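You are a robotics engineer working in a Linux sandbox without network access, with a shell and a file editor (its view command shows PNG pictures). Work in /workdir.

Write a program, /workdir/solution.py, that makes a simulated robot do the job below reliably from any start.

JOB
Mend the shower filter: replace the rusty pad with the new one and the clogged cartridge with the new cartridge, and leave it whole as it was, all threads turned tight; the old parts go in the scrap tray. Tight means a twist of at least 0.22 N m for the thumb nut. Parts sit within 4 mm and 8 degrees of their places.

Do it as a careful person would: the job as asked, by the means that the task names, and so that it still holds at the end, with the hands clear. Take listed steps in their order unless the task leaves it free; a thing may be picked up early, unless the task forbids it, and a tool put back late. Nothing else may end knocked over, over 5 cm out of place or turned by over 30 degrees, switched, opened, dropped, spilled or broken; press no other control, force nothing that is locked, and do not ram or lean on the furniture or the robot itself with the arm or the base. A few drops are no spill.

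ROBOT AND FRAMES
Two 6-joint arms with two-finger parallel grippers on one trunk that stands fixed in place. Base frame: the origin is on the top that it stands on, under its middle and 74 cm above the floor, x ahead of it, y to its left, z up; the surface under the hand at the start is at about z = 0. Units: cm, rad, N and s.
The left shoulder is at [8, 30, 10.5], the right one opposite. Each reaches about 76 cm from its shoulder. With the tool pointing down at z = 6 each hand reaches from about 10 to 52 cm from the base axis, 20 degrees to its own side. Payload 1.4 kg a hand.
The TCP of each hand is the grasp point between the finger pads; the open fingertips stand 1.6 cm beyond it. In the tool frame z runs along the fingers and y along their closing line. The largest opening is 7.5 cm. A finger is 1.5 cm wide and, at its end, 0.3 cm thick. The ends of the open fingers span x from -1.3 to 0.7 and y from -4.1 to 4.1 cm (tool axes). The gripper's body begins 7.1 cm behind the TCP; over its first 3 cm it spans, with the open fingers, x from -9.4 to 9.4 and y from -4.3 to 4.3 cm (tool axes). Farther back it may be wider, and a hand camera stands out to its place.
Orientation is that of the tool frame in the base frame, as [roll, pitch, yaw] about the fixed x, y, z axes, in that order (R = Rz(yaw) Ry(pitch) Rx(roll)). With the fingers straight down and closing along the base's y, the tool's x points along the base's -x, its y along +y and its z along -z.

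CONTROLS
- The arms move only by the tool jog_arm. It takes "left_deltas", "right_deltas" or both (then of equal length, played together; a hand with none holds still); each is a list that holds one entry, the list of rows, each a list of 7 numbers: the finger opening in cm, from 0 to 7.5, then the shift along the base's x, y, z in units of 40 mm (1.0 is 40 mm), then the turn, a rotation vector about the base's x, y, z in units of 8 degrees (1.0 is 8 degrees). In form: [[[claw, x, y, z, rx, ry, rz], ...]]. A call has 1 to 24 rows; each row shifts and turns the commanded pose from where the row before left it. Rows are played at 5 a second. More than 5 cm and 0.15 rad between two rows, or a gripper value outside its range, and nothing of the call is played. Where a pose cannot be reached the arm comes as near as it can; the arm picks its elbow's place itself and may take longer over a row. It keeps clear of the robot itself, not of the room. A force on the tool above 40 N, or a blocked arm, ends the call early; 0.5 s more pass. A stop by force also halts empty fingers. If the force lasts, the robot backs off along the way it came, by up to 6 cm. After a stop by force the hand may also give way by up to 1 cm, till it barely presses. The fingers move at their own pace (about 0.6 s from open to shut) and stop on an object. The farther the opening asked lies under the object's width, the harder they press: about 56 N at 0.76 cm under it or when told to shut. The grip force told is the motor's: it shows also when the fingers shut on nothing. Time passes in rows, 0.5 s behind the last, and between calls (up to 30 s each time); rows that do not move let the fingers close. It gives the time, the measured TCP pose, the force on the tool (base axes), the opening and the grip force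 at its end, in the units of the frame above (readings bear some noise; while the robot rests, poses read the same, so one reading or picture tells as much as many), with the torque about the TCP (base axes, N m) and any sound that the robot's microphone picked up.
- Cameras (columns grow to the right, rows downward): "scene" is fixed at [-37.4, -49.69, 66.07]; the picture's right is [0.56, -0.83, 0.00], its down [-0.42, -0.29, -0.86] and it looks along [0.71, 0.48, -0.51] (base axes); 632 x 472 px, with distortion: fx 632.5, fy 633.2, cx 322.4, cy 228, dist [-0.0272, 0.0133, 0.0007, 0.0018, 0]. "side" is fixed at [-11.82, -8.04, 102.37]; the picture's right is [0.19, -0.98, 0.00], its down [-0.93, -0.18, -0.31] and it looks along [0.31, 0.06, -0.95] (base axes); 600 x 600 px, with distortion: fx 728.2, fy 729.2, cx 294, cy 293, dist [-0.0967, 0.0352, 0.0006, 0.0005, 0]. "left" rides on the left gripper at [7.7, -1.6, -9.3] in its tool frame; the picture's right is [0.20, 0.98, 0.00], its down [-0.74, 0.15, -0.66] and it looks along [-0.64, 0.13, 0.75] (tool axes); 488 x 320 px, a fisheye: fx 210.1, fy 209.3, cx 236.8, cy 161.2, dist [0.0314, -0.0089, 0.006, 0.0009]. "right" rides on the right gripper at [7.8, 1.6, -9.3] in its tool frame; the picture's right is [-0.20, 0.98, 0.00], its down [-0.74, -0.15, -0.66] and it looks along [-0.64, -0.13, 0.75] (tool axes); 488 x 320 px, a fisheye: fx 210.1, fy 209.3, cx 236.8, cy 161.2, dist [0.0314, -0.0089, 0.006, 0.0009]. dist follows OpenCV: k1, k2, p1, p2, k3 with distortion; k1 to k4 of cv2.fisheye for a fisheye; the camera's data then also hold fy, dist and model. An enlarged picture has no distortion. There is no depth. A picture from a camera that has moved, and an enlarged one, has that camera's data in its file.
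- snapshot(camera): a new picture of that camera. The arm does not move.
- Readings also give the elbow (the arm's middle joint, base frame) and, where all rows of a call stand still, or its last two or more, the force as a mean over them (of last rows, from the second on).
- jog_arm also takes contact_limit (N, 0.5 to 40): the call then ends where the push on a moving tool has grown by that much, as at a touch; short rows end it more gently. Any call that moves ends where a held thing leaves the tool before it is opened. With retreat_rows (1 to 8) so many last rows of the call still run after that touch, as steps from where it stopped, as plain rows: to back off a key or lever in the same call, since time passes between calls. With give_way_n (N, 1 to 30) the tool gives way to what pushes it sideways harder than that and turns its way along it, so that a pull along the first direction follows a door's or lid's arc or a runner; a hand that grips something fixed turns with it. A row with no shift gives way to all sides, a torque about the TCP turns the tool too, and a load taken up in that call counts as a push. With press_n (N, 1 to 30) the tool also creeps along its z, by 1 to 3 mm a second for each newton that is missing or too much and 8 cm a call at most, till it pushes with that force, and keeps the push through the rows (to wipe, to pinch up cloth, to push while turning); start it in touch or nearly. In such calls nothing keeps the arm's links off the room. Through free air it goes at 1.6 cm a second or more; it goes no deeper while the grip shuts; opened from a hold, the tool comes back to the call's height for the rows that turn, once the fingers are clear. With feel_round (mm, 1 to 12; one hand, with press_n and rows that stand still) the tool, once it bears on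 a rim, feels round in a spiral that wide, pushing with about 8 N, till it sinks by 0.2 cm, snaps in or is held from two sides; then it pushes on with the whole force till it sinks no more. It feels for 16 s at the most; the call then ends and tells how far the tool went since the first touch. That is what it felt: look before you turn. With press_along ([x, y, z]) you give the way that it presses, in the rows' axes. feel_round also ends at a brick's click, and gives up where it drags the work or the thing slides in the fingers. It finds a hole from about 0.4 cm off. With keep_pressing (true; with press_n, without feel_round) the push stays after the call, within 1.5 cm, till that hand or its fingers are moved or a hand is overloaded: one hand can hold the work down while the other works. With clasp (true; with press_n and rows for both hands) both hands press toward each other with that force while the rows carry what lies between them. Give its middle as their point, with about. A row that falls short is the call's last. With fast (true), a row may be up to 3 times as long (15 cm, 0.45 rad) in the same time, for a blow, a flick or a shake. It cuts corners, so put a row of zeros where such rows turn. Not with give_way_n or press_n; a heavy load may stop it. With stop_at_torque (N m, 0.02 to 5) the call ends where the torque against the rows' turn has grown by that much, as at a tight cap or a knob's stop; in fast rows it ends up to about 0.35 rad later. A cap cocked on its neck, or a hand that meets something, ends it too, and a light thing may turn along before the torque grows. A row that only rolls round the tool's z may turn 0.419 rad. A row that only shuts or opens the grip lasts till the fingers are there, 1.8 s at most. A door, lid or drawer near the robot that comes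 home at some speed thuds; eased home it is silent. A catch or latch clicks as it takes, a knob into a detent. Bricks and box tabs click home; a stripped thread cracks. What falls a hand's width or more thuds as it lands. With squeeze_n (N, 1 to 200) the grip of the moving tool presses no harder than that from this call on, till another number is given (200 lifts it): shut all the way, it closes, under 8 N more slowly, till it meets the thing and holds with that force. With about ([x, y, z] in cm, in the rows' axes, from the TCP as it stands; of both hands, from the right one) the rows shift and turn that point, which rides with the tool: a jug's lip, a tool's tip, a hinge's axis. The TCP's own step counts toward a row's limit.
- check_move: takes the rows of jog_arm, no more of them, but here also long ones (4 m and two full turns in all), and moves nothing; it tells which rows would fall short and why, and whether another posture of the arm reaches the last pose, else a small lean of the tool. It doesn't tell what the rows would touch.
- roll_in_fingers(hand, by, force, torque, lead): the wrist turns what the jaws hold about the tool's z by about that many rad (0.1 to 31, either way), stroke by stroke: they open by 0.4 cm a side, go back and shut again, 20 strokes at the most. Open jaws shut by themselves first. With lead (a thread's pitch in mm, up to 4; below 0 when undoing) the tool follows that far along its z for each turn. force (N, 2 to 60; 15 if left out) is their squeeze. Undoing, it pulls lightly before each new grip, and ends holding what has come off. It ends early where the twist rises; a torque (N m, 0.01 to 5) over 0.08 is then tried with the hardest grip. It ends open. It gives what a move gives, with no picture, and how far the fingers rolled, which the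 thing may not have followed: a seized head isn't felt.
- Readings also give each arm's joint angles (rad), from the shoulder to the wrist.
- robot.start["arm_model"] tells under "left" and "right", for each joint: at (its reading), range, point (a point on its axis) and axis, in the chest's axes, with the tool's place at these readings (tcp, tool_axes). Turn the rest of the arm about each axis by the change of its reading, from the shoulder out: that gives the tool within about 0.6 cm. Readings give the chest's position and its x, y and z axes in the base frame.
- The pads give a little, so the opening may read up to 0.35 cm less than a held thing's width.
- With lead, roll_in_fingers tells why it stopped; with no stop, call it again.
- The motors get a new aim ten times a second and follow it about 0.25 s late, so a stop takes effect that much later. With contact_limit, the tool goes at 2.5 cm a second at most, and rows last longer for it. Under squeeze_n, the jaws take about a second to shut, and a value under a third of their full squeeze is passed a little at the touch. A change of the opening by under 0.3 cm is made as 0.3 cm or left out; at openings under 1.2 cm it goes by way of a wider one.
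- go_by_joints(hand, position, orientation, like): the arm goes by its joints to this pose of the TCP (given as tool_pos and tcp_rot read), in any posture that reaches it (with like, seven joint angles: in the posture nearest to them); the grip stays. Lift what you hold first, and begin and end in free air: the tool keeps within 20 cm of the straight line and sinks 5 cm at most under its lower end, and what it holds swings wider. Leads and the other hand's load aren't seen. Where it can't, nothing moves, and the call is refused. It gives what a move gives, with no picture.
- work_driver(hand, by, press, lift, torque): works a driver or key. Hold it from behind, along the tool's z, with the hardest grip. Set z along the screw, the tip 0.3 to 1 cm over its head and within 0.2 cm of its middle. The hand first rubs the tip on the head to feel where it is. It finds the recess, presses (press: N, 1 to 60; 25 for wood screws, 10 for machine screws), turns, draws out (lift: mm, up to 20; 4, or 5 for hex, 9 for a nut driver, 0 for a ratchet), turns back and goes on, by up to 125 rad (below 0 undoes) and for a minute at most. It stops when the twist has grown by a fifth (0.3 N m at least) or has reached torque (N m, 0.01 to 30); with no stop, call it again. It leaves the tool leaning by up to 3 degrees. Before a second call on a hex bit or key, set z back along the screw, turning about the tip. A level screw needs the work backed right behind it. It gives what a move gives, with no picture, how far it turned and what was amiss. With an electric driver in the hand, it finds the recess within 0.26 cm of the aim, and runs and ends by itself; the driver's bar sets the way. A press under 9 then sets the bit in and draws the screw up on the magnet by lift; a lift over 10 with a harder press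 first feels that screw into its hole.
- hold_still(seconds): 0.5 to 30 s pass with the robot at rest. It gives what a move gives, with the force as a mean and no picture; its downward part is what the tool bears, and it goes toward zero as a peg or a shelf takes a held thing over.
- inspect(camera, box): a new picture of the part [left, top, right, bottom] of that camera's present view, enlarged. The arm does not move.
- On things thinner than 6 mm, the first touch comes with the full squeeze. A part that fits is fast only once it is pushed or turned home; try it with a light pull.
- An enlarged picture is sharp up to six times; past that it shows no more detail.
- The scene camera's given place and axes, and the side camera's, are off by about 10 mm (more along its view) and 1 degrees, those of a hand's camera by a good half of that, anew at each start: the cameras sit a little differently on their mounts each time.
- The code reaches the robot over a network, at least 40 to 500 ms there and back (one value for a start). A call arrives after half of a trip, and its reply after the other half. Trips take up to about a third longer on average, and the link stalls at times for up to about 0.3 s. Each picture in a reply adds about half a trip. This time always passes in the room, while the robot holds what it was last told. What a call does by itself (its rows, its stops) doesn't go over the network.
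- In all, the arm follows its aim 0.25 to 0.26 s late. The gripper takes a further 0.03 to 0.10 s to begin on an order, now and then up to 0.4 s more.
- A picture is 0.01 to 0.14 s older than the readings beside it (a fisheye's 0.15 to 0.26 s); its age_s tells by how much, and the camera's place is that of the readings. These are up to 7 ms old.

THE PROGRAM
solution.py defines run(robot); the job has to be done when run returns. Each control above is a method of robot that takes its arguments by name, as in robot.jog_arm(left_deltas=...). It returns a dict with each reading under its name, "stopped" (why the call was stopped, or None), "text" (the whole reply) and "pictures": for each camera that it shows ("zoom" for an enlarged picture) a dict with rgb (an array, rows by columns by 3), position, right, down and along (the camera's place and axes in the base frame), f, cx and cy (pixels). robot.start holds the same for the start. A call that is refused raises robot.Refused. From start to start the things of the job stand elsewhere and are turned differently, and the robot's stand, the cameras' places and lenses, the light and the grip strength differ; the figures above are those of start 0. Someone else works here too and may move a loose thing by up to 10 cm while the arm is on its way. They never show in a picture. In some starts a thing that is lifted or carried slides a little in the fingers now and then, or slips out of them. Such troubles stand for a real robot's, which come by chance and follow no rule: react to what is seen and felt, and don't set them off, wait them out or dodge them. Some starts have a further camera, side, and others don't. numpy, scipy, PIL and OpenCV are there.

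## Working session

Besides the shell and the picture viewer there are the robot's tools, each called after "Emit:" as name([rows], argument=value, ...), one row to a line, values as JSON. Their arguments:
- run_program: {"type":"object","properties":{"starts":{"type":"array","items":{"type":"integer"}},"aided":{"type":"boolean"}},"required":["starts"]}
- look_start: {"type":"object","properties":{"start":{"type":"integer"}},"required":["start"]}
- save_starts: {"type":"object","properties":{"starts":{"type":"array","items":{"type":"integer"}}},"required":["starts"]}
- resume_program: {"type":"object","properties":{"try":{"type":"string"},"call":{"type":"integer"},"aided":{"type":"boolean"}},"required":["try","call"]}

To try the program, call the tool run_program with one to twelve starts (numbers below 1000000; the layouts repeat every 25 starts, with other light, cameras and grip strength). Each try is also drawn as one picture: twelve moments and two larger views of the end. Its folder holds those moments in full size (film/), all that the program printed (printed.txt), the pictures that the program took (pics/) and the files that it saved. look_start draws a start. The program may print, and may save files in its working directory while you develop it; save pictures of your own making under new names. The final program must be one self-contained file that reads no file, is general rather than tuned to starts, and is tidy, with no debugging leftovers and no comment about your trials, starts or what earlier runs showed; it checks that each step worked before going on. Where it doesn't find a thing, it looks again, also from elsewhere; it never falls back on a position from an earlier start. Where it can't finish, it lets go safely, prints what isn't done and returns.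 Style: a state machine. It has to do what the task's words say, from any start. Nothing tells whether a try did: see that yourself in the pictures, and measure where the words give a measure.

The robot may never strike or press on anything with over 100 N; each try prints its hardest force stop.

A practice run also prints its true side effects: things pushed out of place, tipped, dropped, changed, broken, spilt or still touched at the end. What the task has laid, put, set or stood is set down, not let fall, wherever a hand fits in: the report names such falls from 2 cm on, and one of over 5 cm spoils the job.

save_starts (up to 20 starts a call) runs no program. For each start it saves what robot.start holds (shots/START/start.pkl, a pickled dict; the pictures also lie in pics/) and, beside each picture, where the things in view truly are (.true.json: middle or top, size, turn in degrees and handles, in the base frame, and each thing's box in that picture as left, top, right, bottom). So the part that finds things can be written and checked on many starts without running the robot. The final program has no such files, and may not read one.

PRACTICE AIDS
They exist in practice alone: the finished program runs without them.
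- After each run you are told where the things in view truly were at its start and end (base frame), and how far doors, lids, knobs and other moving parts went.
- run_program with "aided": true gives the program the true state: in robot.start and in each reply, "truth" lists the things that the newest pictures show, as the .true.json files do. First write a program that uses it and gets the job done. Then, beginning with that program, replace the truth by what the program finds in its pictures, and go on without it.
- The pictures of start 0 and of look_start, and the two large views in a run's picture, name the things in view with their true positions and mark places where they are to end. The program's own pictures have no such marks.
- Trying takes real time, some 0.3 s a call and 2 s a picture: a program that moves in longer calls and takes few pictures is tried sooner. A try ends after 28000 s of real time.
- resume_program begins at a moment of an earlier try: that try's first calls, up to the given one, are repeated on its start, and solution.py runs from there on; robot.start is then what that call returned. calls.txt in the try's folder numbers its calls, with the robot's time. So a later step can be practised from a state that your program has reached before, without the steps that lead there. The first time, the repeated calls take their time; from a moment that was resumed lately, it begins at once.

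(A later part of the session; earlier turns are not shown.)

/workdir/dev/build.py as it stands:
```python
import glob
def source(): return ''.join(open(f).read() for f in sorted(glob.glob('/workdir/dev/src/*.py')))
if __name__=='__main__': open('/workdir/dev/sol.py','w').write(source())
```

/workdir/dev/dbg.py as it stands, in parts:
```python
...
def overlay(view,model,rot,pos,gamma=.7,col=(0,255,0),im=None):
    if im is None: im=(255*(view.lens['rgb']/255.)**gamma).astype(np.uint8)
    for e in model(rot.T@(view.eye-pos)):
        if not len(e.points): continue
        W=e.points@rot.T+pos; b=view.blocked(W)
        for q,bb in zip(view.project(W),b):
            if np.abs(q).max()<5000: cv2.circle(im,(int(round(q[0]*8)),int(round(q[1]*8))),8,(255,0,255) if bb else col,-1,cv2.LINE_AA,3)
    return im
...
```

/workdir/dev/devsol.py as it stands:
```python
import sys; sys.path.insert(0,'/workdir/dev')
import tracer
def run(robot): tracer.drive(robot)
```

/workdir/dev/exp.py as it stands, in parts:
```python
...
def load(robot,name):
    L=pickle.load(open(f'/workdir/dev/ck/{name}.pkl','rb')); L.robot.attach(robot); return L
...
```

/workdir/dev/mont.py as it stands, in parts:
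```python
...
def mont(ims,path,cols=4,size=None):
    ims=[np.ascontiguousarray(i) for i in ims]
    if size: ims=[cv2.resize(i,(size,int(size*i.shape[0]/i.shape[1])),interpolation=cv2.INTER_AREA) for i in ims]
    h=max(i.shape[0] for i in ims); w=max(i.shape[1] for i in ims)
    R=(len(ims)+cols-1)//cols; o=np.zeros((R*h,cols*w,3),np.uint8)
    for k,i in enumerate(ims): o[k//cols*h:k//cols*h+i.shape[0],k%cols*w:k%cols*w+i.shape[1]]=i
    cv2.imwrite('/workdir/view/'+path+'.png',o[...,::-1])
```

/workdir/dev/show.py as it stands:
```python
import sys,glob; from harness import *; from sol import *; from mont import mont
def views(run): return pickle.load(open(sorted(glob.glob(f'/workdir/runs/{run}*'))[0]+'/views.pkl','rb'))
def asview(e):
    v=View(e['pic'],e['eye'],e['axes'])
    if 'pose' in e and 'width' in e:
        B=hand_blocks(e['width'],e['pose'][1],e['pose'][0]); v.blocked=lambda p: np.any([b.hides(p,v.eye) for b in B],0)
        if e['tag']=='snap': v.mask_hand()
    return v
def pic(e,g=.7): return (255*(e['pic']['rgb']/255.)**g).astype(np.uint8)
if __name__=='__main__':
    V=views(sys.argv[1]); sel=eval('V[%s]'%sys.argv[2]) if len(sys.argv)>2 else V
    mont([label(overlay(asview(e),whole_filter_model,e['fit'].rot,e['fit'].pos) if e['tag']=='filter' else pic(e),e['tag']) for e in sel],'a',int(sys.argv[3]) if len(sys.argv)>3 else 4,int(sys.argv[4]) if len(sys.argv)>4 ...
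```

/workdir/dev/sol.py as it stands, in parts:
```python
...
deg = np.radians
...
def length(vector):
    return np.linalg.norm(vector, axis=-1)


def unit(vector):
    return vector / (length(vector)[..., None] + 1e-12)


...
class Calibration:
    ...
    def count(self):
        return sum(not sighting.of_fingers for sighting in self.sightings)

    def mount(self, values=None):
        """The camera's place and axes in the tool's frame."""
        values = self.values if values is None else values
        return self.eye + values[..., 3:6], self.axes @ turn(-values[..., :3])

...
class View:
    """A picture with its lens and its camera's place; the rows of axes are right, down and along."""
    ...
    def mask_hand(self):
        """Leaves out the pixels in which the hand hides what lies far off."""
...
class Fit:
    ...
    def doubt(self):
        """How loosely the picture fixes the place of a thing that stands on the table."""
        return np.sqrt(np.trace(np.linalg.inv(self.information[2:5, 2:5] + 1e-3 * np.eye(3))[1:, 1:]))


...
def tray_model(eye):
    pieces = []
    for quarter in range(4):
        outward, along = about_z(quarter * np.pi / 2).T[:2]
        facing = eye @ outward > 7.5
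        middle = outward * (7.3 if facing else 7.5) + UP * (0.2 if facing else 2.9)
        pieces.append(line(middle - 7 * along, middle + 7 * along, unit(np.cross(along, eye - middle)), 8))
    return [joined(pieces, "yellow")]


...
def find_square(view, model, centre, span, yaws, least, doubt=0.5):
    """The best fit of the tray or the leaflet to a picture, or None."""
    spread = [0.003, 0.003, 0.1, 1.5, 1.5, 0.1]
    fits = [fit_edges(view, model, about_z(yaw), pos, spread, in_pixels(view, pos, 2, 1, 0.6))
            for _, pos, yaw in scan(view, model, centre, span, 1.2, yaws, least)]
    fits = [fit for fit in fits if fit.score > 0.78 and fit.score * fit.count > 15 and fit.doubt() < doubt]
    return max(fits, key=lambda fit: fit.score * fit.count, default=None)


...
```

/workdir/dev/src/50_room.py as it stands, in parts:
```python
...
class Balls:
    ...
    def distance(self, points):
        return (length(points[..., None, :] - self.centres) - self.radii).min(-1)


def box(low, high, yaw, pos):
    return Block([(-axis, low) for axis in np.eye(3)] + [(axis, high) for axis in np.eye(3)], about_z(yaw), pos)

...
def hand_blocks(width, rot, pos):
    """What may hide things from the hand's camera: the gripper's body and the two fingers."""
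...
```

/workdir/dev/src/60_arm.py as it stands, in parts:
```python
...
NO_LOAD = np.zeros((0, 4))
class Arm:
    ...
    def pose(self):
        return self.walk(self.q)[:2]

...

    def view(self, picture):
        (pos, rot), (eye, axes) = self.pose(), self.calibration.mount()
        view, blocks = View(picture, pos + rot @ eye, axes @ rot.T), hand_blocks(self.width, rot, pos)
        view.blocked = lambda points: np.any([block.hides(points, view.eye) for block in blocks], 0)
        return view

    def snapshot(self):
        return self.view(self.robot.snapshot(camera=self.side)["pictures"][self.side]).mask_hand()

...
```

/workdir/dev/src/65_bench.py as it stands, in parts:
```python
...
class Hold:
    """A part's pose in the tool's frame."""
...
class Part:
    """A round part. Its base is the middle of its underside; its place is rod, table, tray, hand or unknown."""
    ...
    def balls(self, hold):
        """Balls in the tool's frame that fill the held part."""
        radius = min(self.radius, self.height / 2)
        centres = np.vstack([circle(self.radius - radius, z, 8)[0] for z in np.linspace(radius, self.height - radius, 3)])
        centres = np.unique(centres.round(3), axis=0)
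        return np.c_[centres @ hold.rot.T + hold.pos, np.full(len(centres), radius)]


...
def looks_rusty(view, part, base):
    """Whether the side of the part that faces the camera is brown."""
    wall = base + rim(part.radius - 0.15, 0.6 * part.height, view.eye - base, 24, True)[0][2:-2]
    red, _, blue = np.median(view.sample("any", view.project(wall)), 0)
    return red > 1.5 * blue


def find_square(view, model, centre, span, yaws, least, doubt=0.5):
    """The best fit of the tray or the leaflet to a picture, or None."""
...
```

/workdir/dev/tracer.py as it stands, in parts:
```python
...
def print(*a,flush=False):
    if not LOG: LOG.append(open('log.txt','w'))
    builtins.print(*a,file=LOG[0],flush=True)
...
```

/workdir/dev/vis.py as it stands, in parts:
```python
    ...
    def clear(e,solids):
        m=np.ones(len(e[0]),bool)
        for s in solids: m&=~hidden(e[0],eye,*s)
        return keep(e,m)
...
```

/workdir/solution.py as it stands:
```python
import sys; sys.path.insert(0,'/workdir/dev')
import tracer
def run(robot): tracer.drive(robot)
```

```bash
cd /workdir/dev; python3 - <<'E'
def sub(path,old,new,count=1):
    s=open(path).read(); assert s.count(old)>=1,(path,old[:50]); open(path,'w').write(s.replace(old,new,count))
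sub('src/50_room.py','''        return (length(points[..., None, :] - self.centres) - self.radii).min(-1)
''','''        return (length(points[..., None, :] - self.centres) - self.radii).min(-1)

    def hides(self, points, eye):
        return (length(np.cross(unit(points - eye)[..., None, :], self.centres - eye)) < self.radii).any(-1)
''')
sub('src/60_arm.py','''    def view(self, picture):
        (pos, rot), (eye, axes) = self.pose(), self.calibration.mount()
        view, blocks = View(picture, pos + rot @ eye, axes @ rot.T), hand_blocks(self.width, rot, pos)
''','''    def view(self, picture, load=NO_LOAD):
        (pos, rot), (eye, axes) = self.pose(), self.calibration.mount()
        view = View(picture, pos + rot @ eye, axes @ rot.T)
        blocks = [*hand_blocks(self.width, rot, pos), Balls(load[:, :3] @ rot.T + pos, 1.35 * load[:, 3])]
''')
sub('src/60_arm.py','''["pictures"][self.side]).mask_hand()''','''["pictures"][self.side], self.load).mask_hand()''')
sub('src/65_bench.py',"red > 1.5 * blue","red > 1.7 * blue")
E
python3 build.py; cat > c2.py <<'E'
from show import *
ims=[]
FS=[]; _f=sol.fit_edges
def fe(*a,**k): f=_f(*a,**k); FS.append(f); return f
sol.fit_edges=fe
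for d in sorted(glob.glob('../runs/029*')):
    V=pickle.load(open(d+'/views.pkl','rb'))
    for i,e in enumerate(V):
        if e['tag']=='snap' and i+1<len(V) and V[i+1]['tag'][:2]=='in' and V[i+1]['name'] in('rusty pad','clogged cartridge'):
            t=np.array(e['truth']['scrap tray']['centre'])*[1,1,0]; n=V[i+1]['name']
            if length((e['pose'][0]-t)[:2])<8:
                part=Part(n,None,2.2,2.0 if 'pad' in n else 6.0,0,0,0,(),()); L=part.balls(Hold(*V[i+1]['hold'])); pos,rot=e['pose']
                v=View(e['pic'],e['eye'],e['axes']); B=[*hand_blocks(e['width'],rot,pos),Balls(L[:,:3]@rot.T+pos,1.35*L[:,3])]; v.blocked=lambda p: np.any([b.hides(p,v.eye) for b in B],0); v.mask_hand(); FS.clear()
                f=find_square(v,tray_model,t,13,deg(np.arange(-45,45,9)),.3); print(d[8:],i,n,f is not None,[(round(f.score,2),f.count,round(f.doubt(),2)) for f in FS])
                im=(pic(e)*(.5+.5*v.clear[...,None])).astype(np.uint8)
                if FS: f=max(FS,key=lambda f:f.score*f.count); im=overlay(v,tray_model,f.rot,f.pos,im=im)
                if 'cart' in n: ims.append(im)
mont(ims,'a',2,488)
E
python3 c2.py
```

```text
029_start0 59 clogged cartridge False [(np.float64(0.76), 17, np.float64(28.15)), (np.float64(1.0), 15, np.float64(0.32)), (np.float64(0.24), 21, np.float64(0.18)), (np.float64(0.86), 14, np.float64(0.26))]
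029_start0 67 rusty pad True [(np.float64(1.0), 24, np.float64(0.09)), (np.float64(0.58), 24, np.float64(0.17)), (np.float64(0.13), 23, np.float64(0.27)), (np.float64(0.4), 20, np.float64(0.32))]
029_start10 75 clogged cartridge True [(np.float64(0.62), 16, np.float64(18.75)), (np.float64(1.0), 16, np.float64(0.29)), (np.float64(0.11), 19, np.float64(0.51)), (np.float64(0.33), 15, np.float64(0.31))]
029_start10 83 rusty pad True [(np.float64(1.0), 24, np.float64(0.11)), (np.float64(0.27), 22, np.float64(0.28)), (np.float64(0.32), 22, np.float64(0.23)), (np.float64(0.57), 21, np.float64(0.17))]
029_start2 44 clogged cartridge True [(np.float64(1.0), 17, np.float64(0.3)), (np.float64(0.1), 20, np.float64(0.22)), (np.float64(1.0), 16, np.float64(0.33)), (np.float64(0.73), 15, np.float64(0.27))]
029_start3 50 clogged cartridge True [(np.float64(0.75), 16, np.float64(0.3)), (np.float64(0.14), 22, np.float64(0.27)), (np.float64(1.0), 16, np.float64(0.34))]
029_start3 58 rusty pad True [(np.float64(1.0), 23, np.float64(0.1)), (np.float64(0.52), 23, np.float64(0.16)), (np.float64(0.23), 22, np.float64(0.29)), (np.float64(0.27), 22, np.float64(0.2))]
```

View /workdir/view/a.png

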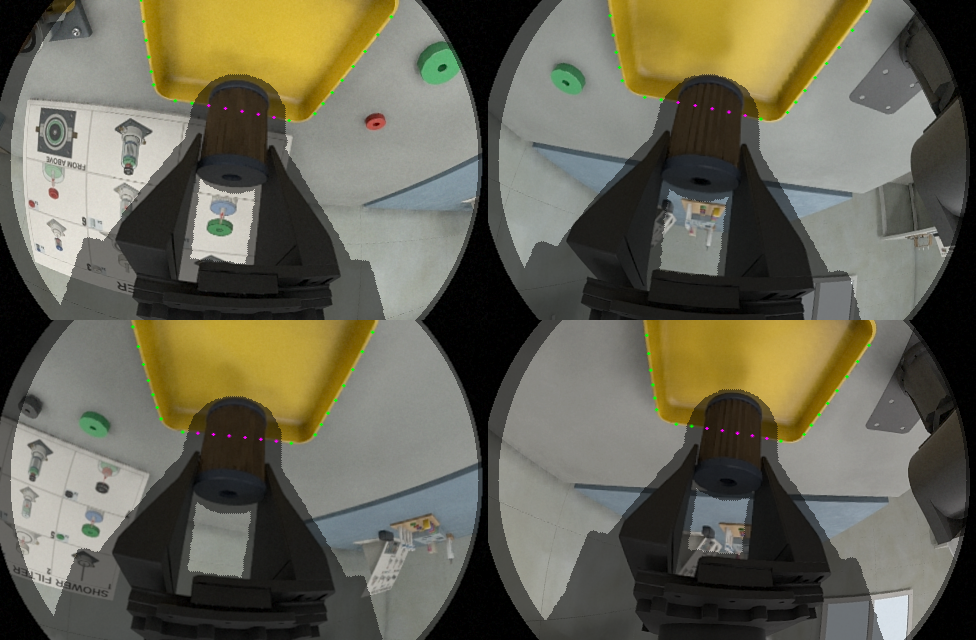

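```bash
cd /workdir/dev; sed -i 's/unit(np.cross(along, eye - middle)), 8))/unit(np.cross(along, eye - middle)), 12))/' src/40_models.py; sed -i 's/fit.score \* fit.count > 15/fit.score * fit.count > 18/' src/65_bench.py; python3 build.py; python3 c2.py | cut -c1-50; python3 -m pyflakes sol.py 2>/dev/null; cp devsol.py ../solution.py
```

```text
029_start0 59 clogged cartridge True [(np.float64(
029_start0 67 rusty pad True [(np.float64(1.0), 36
029_start10 75 clogged cartridge True [(np.float64
029_start10 83 rusty pad True [(np.float64(1.0), 3
029_start2 44 clogged cartridge True [(np.float64(
029_start3 50 clogged cartridge True [(np.float64(
029_start3 58 rusty pad True [(np.float64(1.0), 34
```

Emit:
run_program(starts=[1,2,4,5,7,8,11,13,14,15,17,18], aided=true)

```text
start 1: the program ran to its end; ended at 1105 s after 669 calls; force stops 0; side effects: none; picture: runs/030_start1/film.png
truly, at the start (base frame, cm): new pad middle [38.8, -12.2, 1.0], turned -55.0 degrees; new cartridge middle [35.5, -29.9, 3.0], turned 179.0 degrees; spreader disc middle [28.5, -15.0, 12.6], turned -90.0 degrees; filter bell middle [28.5, -15.0, 9.1], turned -90.0 degrees; sealing ring middle [28.5, -15.0, 14.6], turned -90.0 degrees; thumb nut middle [28.5, -15.0, 16.0], turned -90.0 degrees; rusty pad middle [28.5, -15.0, 5.0], turned -90.0 degrees; clogged cartridge middle [28.5, -15.0, 9.0], turned -90.0 degrees; scrap tray top [27.9, 14.4, 0.4], turned -75.0 degrees; scrap tray middle [27.9, 14.4, 1.5], turned -75.0 degrees; leaflet middle [58.5, -5.7, 13.3], turned -78.0 degrees
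truly, at the end (base frame, cm): new pad middle [28.5, -15.0, 5.0], turned -110.0 degrees; new cartridge middle [28.4, -15.1, 9.0], turned -135.0 degrees; spreader disc middle [28.4, -15.0, 12.6], turned -14.0 degrees; filter bell middle [28.4, -15.1, 9.1], turned -90.0 degrees; sealing ring middle [28.4, -15.0, 14.7], turned -91.0 degrees; thumb nut middle [28.5, -15.0, 16.0], turned -48.0 degrees; rusty pad middle [27.0, 17.3, 1.4], turned -159.0 degrees; clogged cartridge middle [28.5, 11.1, 3.4], turned -18.0 degrees; scrap tray top [27.9, 14.4, 0.4], turned -75.0 degrees; scrap tray middle [27.9, 14.4, 1.5], turned -75.0 degrees
!! 359 seat: something holds the right hand back
!! 669 The filter is mended.
end: calls 669 t 1105.0 real 1536 cpu 22 setbacks 1

start 2: the program ran to its end; ended at 1435 s after 699 calls; force stops 0; side effects: none; picture: runs/030_start2/film.png
truly, at the start (base frame, cm): new pad middle [36.0, -1.6, 1.0], turned -17.0 degrees; new cartridge middle [23.3, -2.0, 3.0], turned 151.0 degrees; spreader disc middle [28.5, 10.0, 12.6], turned -90.0 degrees; filter bell middle [28.5, 10.0, 9.1], turned -90.0 degrees; sealing ring middle [28.5, 10.0, 14.6], turned -90.0 degrees; thumb nut middle [28.5, 10.0, 16.0], turned -90.0 degrees; rusty pad middle [28.5, 10.0, 5.0], turned -90.0 degrees; clogged cartridge middle [28.5, 10.0, 9.0], turned -90.0 degrees; scrap tray top [24.5, 36.6, 0.4], turned -63.0 degrees; scrap tray middle [24.5, 36.6, 1.5], turned -63.0 degrees; leaflet middle [60.2, 12.4, 13.3], turned -97.0 degrees
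truly, at the end (base frame, cm): new pad middle [28.6, 10.0, 5.0], turned 117.0 degrees; new cartridge middle [28.4, 10.1, 9.0], turned -175.0 degrees; spreader disc middle [28.4, 10.1, 12.6], turned -90.0 degrees; filter bell middle [28.6, 10.0, 9.1], turned -82.0 degrees; sealing ring middle [28.4, 10.0, 14.7], turned -89.0 degrees; thumb nut middle [28.5, 10.0, 16.0], turned -59.0 degrees; rusty pad middle [22.4, 33.8, 1.4], turned 147.0 degrees; clogged cartridge middle [27.6, 38.2, 3.4], turned -29.0 degrees; scrap tray top [24.5, 36.6, 0.4], turned -63.0 degrees; scrap tray middle [24.5, 36.6, 1.5], turned -63.0 degrees
!! 699 The filter is mended.
end: calls 699 t 1435.2 real 1846 cpu 21 setbacks 0

start 4: the program ran to its end; ended at 1559 s after 926 calls; force stops 0; side effects: none; picture: runs/030_start4/film.png
truly, at the start (base frame, cm): new pad middle [28.2, -0.9, 1.0], turned -112.0 degrees; new cartridge middle [33.3, -19.7, 3.0], turned -127.0 degrees; spreader disc middle [28.5, 10.0, 12.6], turned -90.0 degrees; filter bell middle [28.5, 10.0, 9.1], turned -90.0 degrees; sealing ring middle [28.5, 10.0, 14.6], turned -90.0 degrees; thumb nut middle [28.5, 10.0, 16.0], turned -90.0 degrees; rusty pad middle [28.5, 10.0, 5.0], turned -90.0 degrees; clogged cartridge middle [28.5, 10.0, 9.0], turned -90.0 degrees; scrap tray top [31.2, 29.5, 0.4], turned -109.0 degrees; scrap tray middle [31.2, 29.5, 1.5], turned -109.0 degrees; leaflet middle [56.6, 4.7, 13.3], turned -90.0 degrees
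truly, at the end (base frame, cm): new pad middle [28.5, 10.0, 5.0], turned -133.0 degrees; new cartridge middle [28.4, 10.0, 9.0], turned -113.0 degrees; spreader disc middle [28.5, 10.1, 12.6], turned -83.0 degrees; filter bell middle [45.9, -19.7, 2.9], turned 18.0 degrees; sealing ring middle [37.4, -6.7, 0.5], turned -129.0 degrees; thumb nut middle [15.8, 11.5, 0.9], turned 117.0 degrees; rusty pad middle [28.3, 30.6, 1.4], turned 171.0 degrees; clogged cartridge middle [34.0, 28.4, 3.4], turned -65.0 degrees; scrap tray top [31.2, 29.5, 0.4], turned -109.0 degrees; scrap tray middle [31.2, 29.5, 1.5], turned -109.0 degrees; leaflet middle [56.6, 4.7, 13.3], turned -90.0 degrees
!! 485 thread: the left hand has lost its load
!! 504 thread: the filter bell does not show in the fingers
!! 568 take: something holds the left hand back
!! 832 thread: the left hand has lost its load
!! 879 find: not to be seen: filter bell
!! 926 find: not to be seen: filter bell
end: calls 926 t 1557.3 real 1771 cpu 53 setbacks 6

start 5: the program ran to its end; ended at 1229 s after 738 calls; force stops 0; side effects: none; picture: runs/030_start5/film.png
truly, at the start (base frame, cm): new pad middle [26.6, -38.6, 1.0], turned 78.0 degrees; new cartridge middle [40.0, -14.6, 3.0], turned 151.0 degrees; spreader disc middle [28.5, -15.0, 12.6], turned -90.0 degrees; filter bell middle [28.5, -15.0, 9.1], turned -90.0 degrees; sealing ring middle [28.5, -15.0, 14.6], turned -90.0 degrees; thumb nut middle [28.5, -15.0, 16.0], turned -90.0 degrees; rusty pad middle [28.5, -15.0, 5.0], turned -90.0 degrees; clogged cartridge middle [28.5, -15.0, 9.0], turned -90.0 degrees; scrap tray top [20.7, 12.9, 0.4], turned -123.0 degrees; leaflet middle [57.2, -14.8, 13.3], turned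 -94.0 degrees; scrap tray middle [20.7, 12.9, 1.5], turned -123.0 degrees
truly, at the end (base frame, cm): new pad middle [28.6, -14.9, 5.0], turned 139.0 degrees; new cartridge middle [28.5, -15.1, 9.0], turned -155.0 degrees; spreader disc middle [28.6, -15.1, 12.6], turned -90.0 degrees; filter bell middle [28.5, -15.0, 9.1], turned -90.0 degrees; sealing ring middle [28.5, -15.1, 14.6], turned -91.0 degrees; thumb nut middle [28.5, -15.0, 16.0], turned -67.0 degrees; rusty pad middle [18.8, 10.5, 1.4], turned 92.0 degrees; clogged cartridge middle [22.2, 16.2, 3.4], turned -70.0 degrees; scrap tray top [20.7, 12.9, 0.4], turned -123.0 degrees; scrap tray middle [20.7, 12.9, 1.5], turned -123.0 degrees
!! 401 seat: something holds the right hand back
!! 738 The filter is mended.
end: calls 738 t 1228.8 real 1616 cpu 24 setbacks 1

start 7: the program ran to its end; ended at 1262 s after 675 calls; force stops 0; side effects: none; picture: runs/030_start7/film.png
truly, at the start (base frame, cm): new pad middle [29.8, -38.5, 1.0], turned 122.0 degrees; new cartridge middle [31.5, -4.1, 3.0], turned -160.0 degrees; spreader disc middle [28.5, -15.0, 12.6], turned -90.0 degrees; filter bell middle [28.5, -15.0, 9.1], turned -90.0 degrees; sealing ring middle [28.5, -15.0, 14.6], turned -90.0 degrees; thumb nut middle [28.5, -15.0, 16.0], turned -90.0 degrees; rusty pad middle [28.5, -15.0, 5.0], turned -90.0 degrees; clogged cartridge middle [28.5, -15.0, 9.0], turned -90.0 degrees; scrap tray top [20.5, 12.6, 0.4], turned -63.0 degrees; leaflet middle [55.2, -14.8, 13.3], turned -87.0 degrees; scrap tray middle [20.5, 12.6, 1.5], turned -63.0 degrees
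truly, at the end (base frame, cm): new pad middle [28.6, -15.1, 5.0], turned -9.0 degrees; new cartridge middle [28.5, -15.1, 9.0], turned -125.0 degrees; spreader disc middle [28.5, -15.0, 12.6], turned -94.0 degrees; filter bell middle [28.6, -15.0, 9.1], turned -46.0 degrees; sealing ring middle [28.5, -15.0, 14.6], turned -92.0 degrees; thumb nut middle [28.5, -15.0, 16.0], turned -65.0 degrees; rusty pad middle [17.5, 11.6, 1.4], turned 150.0 degrees; clogged cartridge middle [23.5, 14.3, 3.4], turned -101.0 degrees; scrap tray top [20.5, 12.6, 0.4], turned -63.0 degrees; scrap tray middle [20.5, 12.6, 1.5], turned -63.0 degrees
!! 460 thread: the filter bell has slid too far in the fingers
!! 675 The filter is mended.
end: calls 675 t 1262.1 real 1625 cpu 23 setbacks 1

start 8: the program ran to its end; ended at 1159 s after 677 calls; force stops 0; side effects: none; picture: runs/030_start8/film.png
truly, at the start (base frame, cm): new pad middle [39.0, -9.0, 1.0], turned -39.0 degrees; new cartridge middle [18.2, 1.5, 3.0], turned -145.0 degrees; spreader disc middle [28.5, 10.0, 12.6], turned -90.0 degrees; filter bell middle [28.5, 10.0, 9.1], turned -90.0 degrees; thumb nut middle [28.5, 10.0, 16.0], turned -90.0 degrees; rusty pad middle [28.5, 10.0, 5.0], turned -90.0 degrees; clogged cartridge middle [28.5, 10.0, 9.0], turned -90.0 degrees; scrap tray top [27.9, 38.1, 0.4], turned -113.0 degrees; scrap tray middle [27.9, 38.1, 1.5], turned -113.0 degrees; leaflet middle [58.6, 18.0, 13.3], turned -90.0 degrees
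truly, at the end (base frame, cm): new pad middle [28.5, 10.1, 5.0], turned 3.0 degrees; new cartridge middle [28.5, 10.1, 9.0], turned -139.0 degrees; spreader disc middle [28.4, 10.1, 12.6], turned -76.0 degrees; filter bell middle [28.4, 10.1, 9.1], turned -90.0 degrees; sealing ring middle [28.4, 10.0, 14.7], turned -174.0 degrees; thumb nut middle [28.5, 10.0, 16.0], turned -30.0 degrees; rusty pad middle [26.6, 35.2, 1.4], turned 20.0 degrees; clogged cartridge middle [29.2, 41.2, 3.4], turned 24.0 degrees; scrap tray top [27.9, 38.2, 0.4], turned -113.0 degrees; scrap tray middle [27.9, 38.2, 1.5], turned -113.0 degrees
!! 362 thread: the left hand has lost its load
!! 506 take: something holds the right hand back
!! 677 The filter is mended.
end: calls 677 t 1159.2 real 1532 cpu 24 setbacks 2

start 11: the program ran to its end; ended at 1196 s after 693 calls; force stops 0; side effects: none; picture: runs/030_start11/film.png
truly, at the start (base frame, cm): new pad middle [40.5, -23.2, 1.0], turned -153.0 degrees; new cartridge middle [17.5, -18.9, 3.0], turned 75.0 degrees; spreader disc middle [28.5, -10.0, 12.6], turned -90.0 degrees; filter bell middle [28.5, -10.0, 9.1], turned -90.0 degrees; sealing ring middle [28.5, -10.0, 14.6], turned -90.0 degrees; thumb nut middle [28.5, -10.0, 16.0], turned -90.0 degrees; rusty pad middle [28.5, -10.0, 5.0], turned -90.0 degrees; clogged cartridge middle [28.5, -10.0, 9.0], turned -90.0 degrees; scrap tray top [19.3, 12.6, 0.4], turned -94.0 degrees; scrap tray middle [19.3, 12.6, 1.5], turned -94.0 degrees; leaflet middle [58.7, 1.3, 13.3], turned -79.0 degrees
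truly, at the end (base frame, cm): new pad middle [28.5, -10.0, 5.0], turned -60.0 degrees; new cartridge middle [28.5, -10.0, 9.0], turned 115.0 degrees; spreader disc middle [28.5, -10.0, 12.6], turned -105.0 degrees; filter bell middle [28.6, -9.9, 9.1], turned -90.0 degrees; sealing ring middle [28.5, -9.9, 14.7], turned -91.0 degrees; thumb nut middle [28.5, -10.0, 16.0], turned -35.0 degrees; rusty pad middle [19.0, 9.4, 1.4], turned 121.0 degrees; clogged cartridge middle [19.4, 16.2, 3.4], turned -44.0 degrees; scrap tray top [19.3, 12.6, 0.4], turned -94.0 degrees; scrap tray middle [19.3, 12.6, 1.5], turned -94.0 degrees
!! 377 seat: something holds the right hand back
!! 693 The filter is mended.
end: calls 693 t 1195.8 real 1611 cpu 45 setbacks 1

start 13: the program ran to its end; ended at 881 s after 486 calls; force stops 0; side effects: none; picture: runs/030_start13/film.png
truly, at the start (base frame, cm): new pad middle [12.4, -15.5, 1.0], turned 80.0 degrees; new cartridge middle [26.6, 2.2, 3.0], turned 63.0 degrees; spreader disc middle [18.5, 10.0, 12.6], turned -90.0 degrees; filter bell middle [18.5, 10.0, 9.1], turned -90.0 degrees; sealing ring middle [18.5, 10.0, 14.6], turned -90.0 degrees; thumb nut middle [18.5, 10.0, 16.0], turned -90.0 degrees; rusty pad middle [18.5, 10.0, 5.0], turned -90.0 degrees; clogged cartridge middle [18.5, 10.0, 9.0], turned -90.0 degrees; scrap tray top [30.7, 35.2, 0.4], turned -63.0 degrees; scrap tray middle [30.7, 35.2, 1.5], turned -63.0 degrees; leaflet middle [41.5, 0.3, 13.3], turned -88.0 degrees
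truly, at the end (base frame, cm): new pad middle [12.4, -15.5, 1.0], turned 80.0 degrees; new cartridge middle [26.6, 2.2, 3.0], turned 63.0 degrees; spreader disc middle [18.4, 9.9, 12.6], turned -90.0 degrees; filter bell middle [24.2, -27.0, 2.9], turned -2.0 degrees; sealing ring middle [21.6, -21.1, 0.5], turned -120.0 degrees; thumb nut middle [21.6, -10.5, 0.9], turned -21.0 degrees; rusty pad middle [18.5, 10.0, 5.0], turned -90.0 degrees; clogged cartridge middle [18.4, 9.9, 9.0], turned -90.0 degrees; scrap tray top [30.7, 35.2, 0.4], turned -63.0 degrees; leaflet middle [41.7, 0.8, 13.3], turned -88.0 degrees; scrap tray middle [30.7, 35.2, 1.5], turned -63.0 degrees
!! 255 set_down: the right hand has lost its load
!! 301 find: not to be seen: filter bell
!! 346 find: not to be seen: filter bell
!! 393 find: not to be seen: filter bell
!! 439 find: not to be seen: filter bell
!! 486 find: not to be seen: filter bell
end: calls 486 t 880.6 real 1033 cpu 47 setbacks 6

start 14: the program ran to its end; ended at 1182 s after 673 calls; force stops 0; side effects: none; picture: runs/030_start14/film.png
truly, at the start (base frame, cm): new pad middle [19.0, -21.9, 1.0], turned 88.0 degrees; new cartridge middle [31.5, -36.2, 3.0], turned 93.0 degrees; spreader disc middle [23.5, -5.0, 12.6], turned -90.0 degrees; filter bell middle [23.5, -5.0, 9.1], turned -90.0 degrees; sealing ring middle [23.5, -5.0, 14.6], turned -90.0 degrees; thumb nut middle [23.5, -5.0, 16.0], turned -90.0 degrees; rusty pad middle [23.5, -5.0, 5.0], turned -90.0 degrees; clogged cartridge middle [23.5, -5.0, 9.0], turned -90.0 degrees; scrap tray top [27.9, 30.4, 0.4], turned -63.0 degrees; scrap tray middle [27.9, 30.4, 1.5], turned -63.0 degrees; leaflet middle [52.7, -5.3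, 13.3], turned -103.0 degrees
truly, at the end (base frame, cm): new pad middle [23.6, -4.9, 5.0], turned -45.0 degrees; new cartridge middle [23.5, -4.9, 9.0], turned 159.0 degrees; spreader disc middle [23.5, -4.9, 12.6], turned -83.0 degrees; filter bell middle [23.6, -5.0, 9.1], turned -91.0 degrees; sealing ring middle [23.5, -5.0, 14.7], turned -75.0 degrees; thumb nut middle [23.5, -5.0, 16.0], turned -55.0 degrees; rusty pad middle [26.5, 33.6, 1.4], turned 169.0 degrees; clogged cartridge middle [29.4, 27.6, 3.4], turned -94.0 degrees; scrap tray top [27.9, 30.4, 0.4], turned -63.0 degrees; scrap tray middle [27.9, 30.4, 1.5], turned -63.0 degrees
!! 673 The filter is mended.
end: calls 673 t 1181.7 real 1554 cpu 22 setbacks 0

start 15: the program ran to its end; ended at 1124 s after 624 calls; force stops 0; side effects: sf nut is still touched; picture: runs/030_start15/film.png
truly, at the start (base frame, cm): new pad middle [25.7, -29.9, 1.0], turned 34.0 degrees; new cartridge middle [35.7, -42.4, 3.0], turned 98.0 degrees; spreader disc middle [28.5, -15.0, 12.6], turned -90.0 degrees; filter bell middle [28.5, -15.0, 9.1], turned -90.0 degrees; sealing ring middle [28.5, -15.0, 14.6], turned -90.0 degrees; thumb nut middle [28.5, -15.0, 16.0], turned -90.0 degrees; rusty pad middle [28.5, -15.0, 5.0], turned -90.0 degrees; clogged cartridge middle [28.5, -15.0, 9.0], turned -90.0 degrees; scrap tray top [22.8, 17.5, 0.4], turned -105.0 degrees; leaflet middle [56.1, -13.8, 13.3], turned -83.0 degrees; scrap tray middle [22.8, 17.5, 1.5], turned -105.0 degrees
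truly, at the end (base frame, cm): new pad middle [28.5, -15.0, 5.0], turned 40.0 degrees; new cartridge middle [28.5, -15.0, 9.0], turned 152.0 degrees; spreader disc middle [28.4, -15.0, 12.6], turned -91.0 degrees; filter bell middle [28.5, -14.9, 9.1], turned -93.0 degrees; sealing ring middle [28.5, -15.0, 14.7], turned -102.0 degrees; thumb nut middle [26.2, -11.0, 19.0], turned -29.0 degrees; rusty pad middle [21.6, 14.3, 1.4], turned 123.0 degrees; clogged cartridge middle [23.8, 21.2, 3.4], turned -51.0 degrees; scrap tray top [22.8, 17.5, 0.4], turned -105.0 degrees; leaflet middle [56.1, -13.8, 13.3], turned -83.0 degrees; scrap tray middle [22.8, 17.5, 1.5], turned -105.0 degrees
!! 192 set_down: the right hand has lost its load
!! 206 set_down: the right hand has lost its load
!! 368 seat: something holds the right hand back
!! 404 seat: something holds the right hand back
!! 440 seat: something holds the right hand back
!! 624 thread: the thumb nut does not show in the fingers
end: calls 624 t 1123.0 real 1466 cpu 22 setbacks 6

start 17: the program ran to its end; ended at 1343 s after 753 calls; force stops 0; side effects: none; picture: runs/030_start17/film.png
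truly, at the start (base frame, cm): new pad middle [20.4, -2.1, 1.0], turned -100.0 degrees; new cartridge middle [12.8, -5.8, 3.0], turned -104.0 degrees; spreader disc middle [18.5, 10.0, 12.6], turned -90.0 degrees; filter bell middle [18.5, 10.0, 9.1], turned -90.0 degrees; sealing ring middle [18.5, 10.0, 14.6], turned -90.0 degrees; thumb nut middle [18.5, 10.0, 16.0], turned -90.0 degrees; rusty pad middle [18.5, 10.0, 5.0], turned -90.0 degrees; clogged cartridge middle [18.5, 10.0, 9.0], turned -90.0 degrees; scrap tray top [30.2, 40.3, 0.4], turned -101.0 degrees; scrap tray middle [30.2, 40.3, 1.5], turned -101.0 degrees; leaflet middle [40.9, 3.1, 13.3], turned -80.0 degrees
truly, at the end (base frame, cm): new pad middle [18.6, 10.0, 5.0], turned -134.0 degrees; new cartridge middle [18.5, 9.9, 9.0], turned -179.0 degrees; spreader disc middle [18.6, 9.9, 12.6], turned -91.0 degrees; filter bell middle [18.6, 10.0, 9.1], turned -89.0 degrees; sealing ring middle [18.5, 9.9, 14.7], turned -93.0 degrees; thumb nut middle [18.5, 10.0, 16.0], turned -78.0 degrees; rusty pad middle [27.0, 40.9, 1.4], turned -6.0 degrees; clogged cartridge middle [33.0, 39.9, 3.4], turned -45.0 degrees; scrap tray top [30.2, 40.3, 0.4], turned -101.0 degrees; scrap tray middle [30.2, 40.3, 1.5], turned -101.0 degrees
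!! 411 seat: something holds the right hand back
!! 753 The filter is mended.
end: calls 753 t 1343.1 real 1769 cpu 23 setbacks 1

start 18: the program ran to its end; ended at 1306 s after 666 calls; force stops 0; side effects: none; picture: runs/030_start18/film.png
truly, at the start (base frame, cm): new pad middle [27.4, -38.1, 1.0], turned -96.0 degrees; new cartridge middle [27.4, -25.6, 3.0], turned 75.0 degrees; spreader disc middle [23.5, -5.0, 12.6], turned -90.0 degrees; filter bell middle [23.5, -5.0, 9.1], turned -90.0 degrees; sealing ring middle [23.5, -5.0, 14.6], turned -90.0 degrees; thumb nut middle [23.5, -5.0, 16.0], turned -90.0 degrees; rusty pad middle [23.5, -5.0, 5.0], turned -90.0 degrees; clogged cartridge middle [23.5, -5.0, 9.0], turned -90.0 degrees; scrap tray top [23.3, 22.3, 0.4], turned -73.0 degrees; scrap tray middle [23.3, 22.3, 1.5], turned -73.0 degrees; leaflet middle [50.8, -4.4, 13.3], turned -85.0 degrees
truly, at the end (base frame, cm): new pad middle [23.6, -4.9, 5.0], turned 167.0 degrees; new cartridge middle [23.6, -5.0, 9.0], turned 149.0 degrees; spreader disc middle [23.5, -4.9, 12.6], turned -89.0 degrees; filter bell middle [23.4, -5.0, 9.1], turned -91.0 degrees; sealing ring middle [23.5, -4.9, 14.7], turned -87.0 degrees; thumb nut middle [23.5, -5.0, 16.0], turned -144.0 degrees; rusty pad middle [22.5, 25.3, 1.4], turned -180.0 degrees; clogged cartridge middle [24.2, 19.2, 3.4], turned -103.0 degrees; scrap tray top [23.3, 22.3, 0.4], turned -73.0 degrees; scrap tray middle [23.3, 22.3, 1.5], turned -73.0 degrees
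!! 666 The filter is mended.
end: calls 666 t 1306.2 real 1560 cpu 23 setbacks 0
```

```bash
cd /workdir/runs; for s in 4 8 13 15; do echo "=== $s"; grep -B4 -A5 "lost its load" 030_start$s/log.txt | sed 's/| true/|/' | cut -c1-165; done
```

```text
=== 4
   look l filter bell v85 0.75/93 at [15.   -6.92  0.39] moved [ 0.06  0.13 -0.21]  | [15.6 -6.2  5.1] tilt 0 err [-0.6  -0.72  0.39]
   look l filter bell v86 0.67/93 at [14.99 -7.29  0.34] moved [-0.02 -0.37 -0.04]  | [15.6 -6.2  5.1] tilt 0 err [-0.61 -1.09  0.34]
[482 t915 real1137 cpu21] lift
[484 t918 real1142 cpu21] thread
!! 485 thread: the left hand has lost its load
[485 t922 real1146 cpu21] recover
[486 t923 real1147 cpu21] find
   snap l (-51,33,17,-47,-15) v87
   look l filter bell v88 0.90/79 at [19.66 -5.33  0.1 ] moved [0.06 0.07 0.1 ]  | [20.4 -4.9  5.1] tilt 0 err [-0.74 -0.43  0.1 ]
   rusty filter bell False
--
   look l filter bell v186 0.67/90 at [ 25.24 -17.52   0.3 ] moved [ 0.04 -0.05 -0.1 ]  | [ 25.8 -17.2   5.1] tilt 0 err [-0.56 -0.32  0.3 ]
   look l filter bell v187 0.62/93 at [ 25.34 -17.96   0.29] moved [ 0.1  -0.44 -0.01]  | [ 25.8 -17.2   5.1] tilt 0 err [-0.46 -0.76  0.29]
[830 t1378 real1590 cpu36] lift
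[831 t1380 real1592 cpu36] thread
!! 832 thread: the left hand has lost its load
[832 t1384 real1597 cpu36] recover
[833 t1386 real1598 cpu36] find
   snap l (-41,29,20,-40,-12) v188
   look l filter bell v189 0.17/92 NONE  | [ 45.9 -19.7   2.9] tilt 90
   snap l (-7,16,17,-42,-27) v190
=== 8
   look l new pad v65 1.00/64 at [39.13 -8.91  0.46] moved [ 0.33 -0.12  0.47]  | [39. -9.  1.] tilt 0 err [0.13 0.09 0.46]
   look l new pad v66 1.00/64 at [39.2  -8.83  0.37] moved [ 0.07  0.08 -0.09]  | [39. -9.  1.] tilt 0 err [0.2  0.17 0.37]
[359 t624 real799 cpu20] lift
[361 t627 real803 cpu20] thread
!! 362 thread: the left hand has lost its load
[362 t630 real807 cpu20] recover
[363 t631 real808 cpu20] find
   snap l (-30,40,14,109,17) v67
   look l new pad v68 1.00/64 at [38.2   6.53  0.27] moved [-0.31  0.19  0.27]  | [38.2  6.3  1. ] tilt 0 err [0.   0.23 0.27]
   rusty new pad False
=== 13
   look l sealing ring v41 0.86/71 at [ 22.06 -21.3    0.35] moved [-0.02  0.02 -0.  ]  | [ 21.6 -21.1   0.5] tilt 0 err [ 0.46 -0.2   0.3 ]
[238 t449 real589 cpu11] take filter bell right rod>table [ 32.5 -35.    0. ] tilt 30
[250 t472 real608 cpu12] lift
[254 t478 real625 cpu12] set_down
!! 255 set_down: the right hand has lost its load
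[255 t484 real633 cpu12] recover
[256 t485 real634 cpu12] find
   snap r (-9,18,18,1,-20) v42
   snap r (37,29,16,-61,-29) v43
   snap r (-29,35,16,-100,18) v44
=== 15
[64 t128 real114 cpu9] unscrew
   swings 89/0.02/-0.05 90/0.06/-0.02 89/0.01/-0.08 90/0.05/-0.05 89/-0.01/-0.06 89/0.02/0.00 89/0.03/-0.09 90/-0.00/-0.07 90/0.06/-0.03 89/0.02/-0.05 89/0.02/-0.04 
[190 t438 real556 cpu9] lift
[191 t439 real558 cpu9] set_down
!! 192 set_down: the right hand has lost its load
[192 t442 real563 cpu9] recover
[193 t444 real564 cpu9] find
   snap r (57,28,17,-13,-17) v34
   look r thumb nut v35 0.70/64 at [20.29 -9.54 -0.39] moved [ 0.01 -0.24 -0.39]  | [19.6 -9.9  0.9] tilt 180 err [ 0.69  0.36 -0.39]
   rusty thumb nut False
[196 t446 real569 cpu10] take sealing ring right rod>table [25.5  0.   0. ] tilt 25
[202 t458 real578 cpu10] lift
[203 t460 real582 cpu10] set_down
   hand r sealing ring v36 0.81/57 shift [ 0.08  0.04 -0.03] turn [0.32 0.22] w 2.47  | [24.9 -0.4  3.7] tilt 0 err [0.52 0.59 0.05]
!! 206 set_down: the right hand has lost its load
[206 t467 real591 cpu11] recover
[208 t469 real593 cpu11] find
   snap r (57,33,16,18,-7) v37
   look r sealing ring v38 0.87/70 at [25.29 -0.16  0.03] moved [0.02 0.14 0.03]  | [24.9 -0.6  0.5] tilt 0 err [ 0.39  0.44 -0.02]
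   rusty sealing ring True
```

```bash
cd /workdir/dev; cat > s1.py <<'E'
import pickle,sys,numpy as np
np.set_printoptions(precision=1,suppress=True,linewidth=200)
def show(run,n0,n1):
    C=pickle.load(open(f'../runs/{run}/calls.pkl','rb'))
    for n,name,k,r in C:
        if n0<=n<=n1 and name=='jog_arm':
            side='left' if 'left_deltas' in k else 'right'; rows=np.array(k[side+'_deltas'][0])
            print(run,n,len(rows),'rows, way',rows[:,1:4].sum(0)*4,'turn',rows[:,4:].sum(0)*8,'->',np.array(r[side+'_tool_pos']),'w',r[side+'_width'],'g',r[side+'_gripper_force'],r['stopped'],[l[:150] for l in r['text'].split('\n') if not l.startswith(('t:','left','right','chest'))][1:])
for a in sys.argv[1:]:
    run,n0,n1=a.split(':'); show(run,int(n0),int(n1))
E
python3 s1.py 030_start4:483:485 030_start4:831:832 030_start8:361:362 030_start13:253:255 030_start15:191:192 030_start15:205:206; grep -E "^\[|!!" ../runs/030_start4/log.txt | awk '/\[47[0-9]|\[48/{p=1} p' | cut -c1-120 | head -70
```

```text
030_start4 483 6 rows, way [ 0.  -0.2  3.5] turn [-0.3 -0.1 -0. ] -> [15.1 -7.  10.5] w 5.74 g 24.0 None []
030_start4 484 2 rows, way [-0.  -0.5  0.6] turn [-1.7 -0.5 -0.1] -> [15.2 -7.3 11.2] w 5.74 g 24.3 None []
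030_start4 485 17 rows, way [16.8 21.5 14.1] turn [-0.8  2.1 48.6] -> [26.1 -2.6 15.9] w 0.86 g 0.1 stopped in row 7 (left hand): the held thing left the tool; the commanded pose is now the measured one []
030_start4 831 6 rows, way [ 0.1 -0.1  3.2] turn [-0. -0. -0.] -> [ 25.5 -18.2  10.9] w 5.69 g 24.8 None []
030_start4 832 19 rows, way [ 6.4 32.6 14.5] turn [-1.4 -0.8 55.5] -> [33.7  5.5 23.1] w 3.22 g 0.0 stopped in row 14 (left hand): the held thing left the tool; the commanded pose is now the measured one ['stopped in row 14 (left hand): the held thing left the tool; the commanded pose is now the measured one']
030_start8 361 2 rows, way [-0.1 -0.1  0.3] turn [-0.6 -0.8 -0.2] -> [39.2 -8.8  5.6] w 3.51 g 3.5 None []
030_start8 362 13 rows, way [-6.  18.5 14.3] turn [-0.5  0.4 15.3] -> [34.3  8.8 19.9] w 2.06 g 0.0 stopped in row 11 (left hand): the held thing left the tool; the commanded pose is now the measured one ['stopped in row 11 (left hand): the held thing left the tool; the commanded pose is now the measured one']
030_start13 253 6 rows, way [-0.4  0.   4. ] turn [0.7 0.9 0.2] -> [18.3  9.6 23.2] w 5.74 g 24.2 None []
030_start13 254 3 rows, way [ 0.1 -0.1  2. ] turn [-0.6 -0.8 -0.3] -> [18.4  9.6 25.3] w 5.74 g 24.2 None []
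030_start13 255 24 rows, way [ 13.1 -44.5 -11.1] turn [ -2.9  -1.7 -82.3] -> [ 31.3 -34.5  14.4] w 4.2 g 0.0 stopped in row 24 (right hand): the held thing left the tool; the commanded pose is now the measured one []
030_start15 191 2 rows, way [0.  0.  0.9] turn [-0.5  0.7 -0. ] -> [ 28.1 -16.   20.5] w 3.38 g 43.5 None []
030_start15 192 13 rows, way [ -3.1  13.8 -15.5] turn [-0.5  2.1 23.4] -> [25.5 -2.6  6.3] w 0.0 g 40.5 stopped in row 11 (right hand): the held thing left the tool; the commanded pose is now the measured one []
030_start15 206 3 rows, way [ 0.2 -0.3 -1.9] turn [-0.6 -1.   0.3] -> [25.1 -2.2  2.5] w 0.0 g 33.3 stopped in row 3 (right hand): the held thing left the tool; the commanded pose is now the measured one []
[482 t915 real1137 cpu21] lift
[484 t918 real1142 cpu21] thread
!! 485 thread: the left hand has lost its load
[485 t922 real1146 cpu21] recover
[486 t923 real1147 cpu21] find
[489 t926 real1151 cpu22] take filter bell left table>rod [27.79  9.76  4.  ] tilt 30
[500 t941 real1164 cpu22] lift
[502 t945 real1169 cpu22] thread
!! 504 thread: the filter bell does not show in the fingers
[504 t949 real1177 cpu22] recover
[504 t949 real1177 cpu22] lay_aside
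[505 t949 real1178 cpu23] set_down
[518 t969 real1202 cpu23] find
[521 t972 real1207 cpu23] take filter bell left table>rod [27.79  9.76  4.  ] tilt 30
[531 t987 real1220 cpu23] find
[534 t990 real1224 cpu24] take filter bell left table>rod [27.79  9.76  4.  ] tilt 30
[544 t1004 real1236 cpu24] find
[547 t1006 real1240 cpu24] take filter bell left table>rod [27.79  9.76  4.  ] tilt 30
[557 t1021 real1251 cpu24] find
[560 t1024 real1255 cpu25] take filter bell left table>rod [27.79  9.76  4.  ] tilt 30
!! 568 take: something holds the left hand back
[568 t1036 real1263 cpu25] recover
[570 t1039 real1265 cpu25] take filter bell left table>rod [27.79  9.76  4.  ] tilt 30
[580 t1053 real1275 cpu25] find
[583 t1055 real1279 cpu26] take filter bell left table>rod [27.79  9.76  4.  ] tilt 30
[593 t1070 real1289 cpu26] find
[596 t1072 real1293 cpu26] take filter bell left table>rod [27.79  9.76  4.  ] tilt 30
[606 t1087 real1306 cpu26] find
[609 t1088 real1310 cpu27] take filter bell left table>rod [27.79  9.76  4.  ] tilt 30
[619 t1102 real1322 cpu27] find
[622 t1105 real1326 cpu27] take filter bell left table>rod [27.79  9.76  4.  ] tilt 30
[632 t1120 real1339 cpu27] find
[635 t1122 real1343 cpu28] take filter bell left table>rod [27.79  9.76  4.  ] tilt 30
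[645 t1137 real1356 cpu28] find
[648 t1139 real1360 cpu28] take filter bell left table>rod [27.79  9.76  4.  ] tilt 30
[658 t1154 real1373 cpu29] find
[661 t1156 real1377 cpu29] take filter bell left table>rod [27.79  9.76  4.  ] tilt 30
[671 t1171 real1390 cpu29] find
[674 t1173 real1394 cpu29] take filter bell left table>rod [27.79  9.76  4.  ] tilt 30
[684 t1188 real1406 cpu30] find
[687 t1190 real1411 cpu30] take filter bell left table>rod [27.79  9.76  4.  ] tilt 30
[697 t1205 real1424 cpu30] find
[700 t1208 real1428 cpu31] take filter bell left table>rod [27.79  9.76  4.  ] tilt 30
[710 t1223 real1441 cpu31] find
[713 t1225 real1446 cpu31] take filter bell left table>rod [27.79  9.76  4.  ] tilt 30
[723 t1240 real1458 cpu31] find
[726 t1242 real1462 cpu32] take filter bell left table>rod [27.79  9.76  4.  ] tilt 30
[736 t1257 real1475 cpu32] find
[739 t1259 real1479 cpu32] take filter bell left table>rod [27.79  9.76  4.  ] tilt 30
[749 t1273 real1491 cpu32] find
[752 t1276 real1495 cpu33] take filter bell left table>rod [27.79  9.76  4.  ] tilt 30
[762 t1290 real1506 cpu33] find
[765 t1292 real1510 cpu33] take filter bell left table>rod [27.79  9.76  4.  ] tilt 30
[775 t1306 real1523 cpu33] find
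[778 t1308 real1527 cpu34] take filter bell left table>rod [27.79  9.76  4.  ] tilt 30
[788 t1324 real1540 cpu34] find
[791 t1326 real1544 cpu34] take filter bell left table>rod [27.79  9.76  4.  ] tilt 30
[801 t1340 real1555 cpu35] find
[804 t1343 real1559 cpu35] take filter bell left table>rod [27.79  9.76  4.  ] tilt 30
[814 t1358 real1572 cpu35] find
[817 t1360 real1576 cpu35] take filter bell left table>rod [27.79  9.76  4.  ] tilt 30
[830 t1378 real1590 cpu36] lift
[831 t1380 real1592 cpu36] thread
!! 832 thread: the left hand has lost its load
[832 t1384 real1597 cpu36] recover
[833 t1386 real1598 cpu36] find
!! 879 find: not to be seen: filter bell
[879 t1472 real1686 cpu44] recover
[879 t1472 real1686 cpu44] find
!! 926 find: not to be seen: filter bell
```

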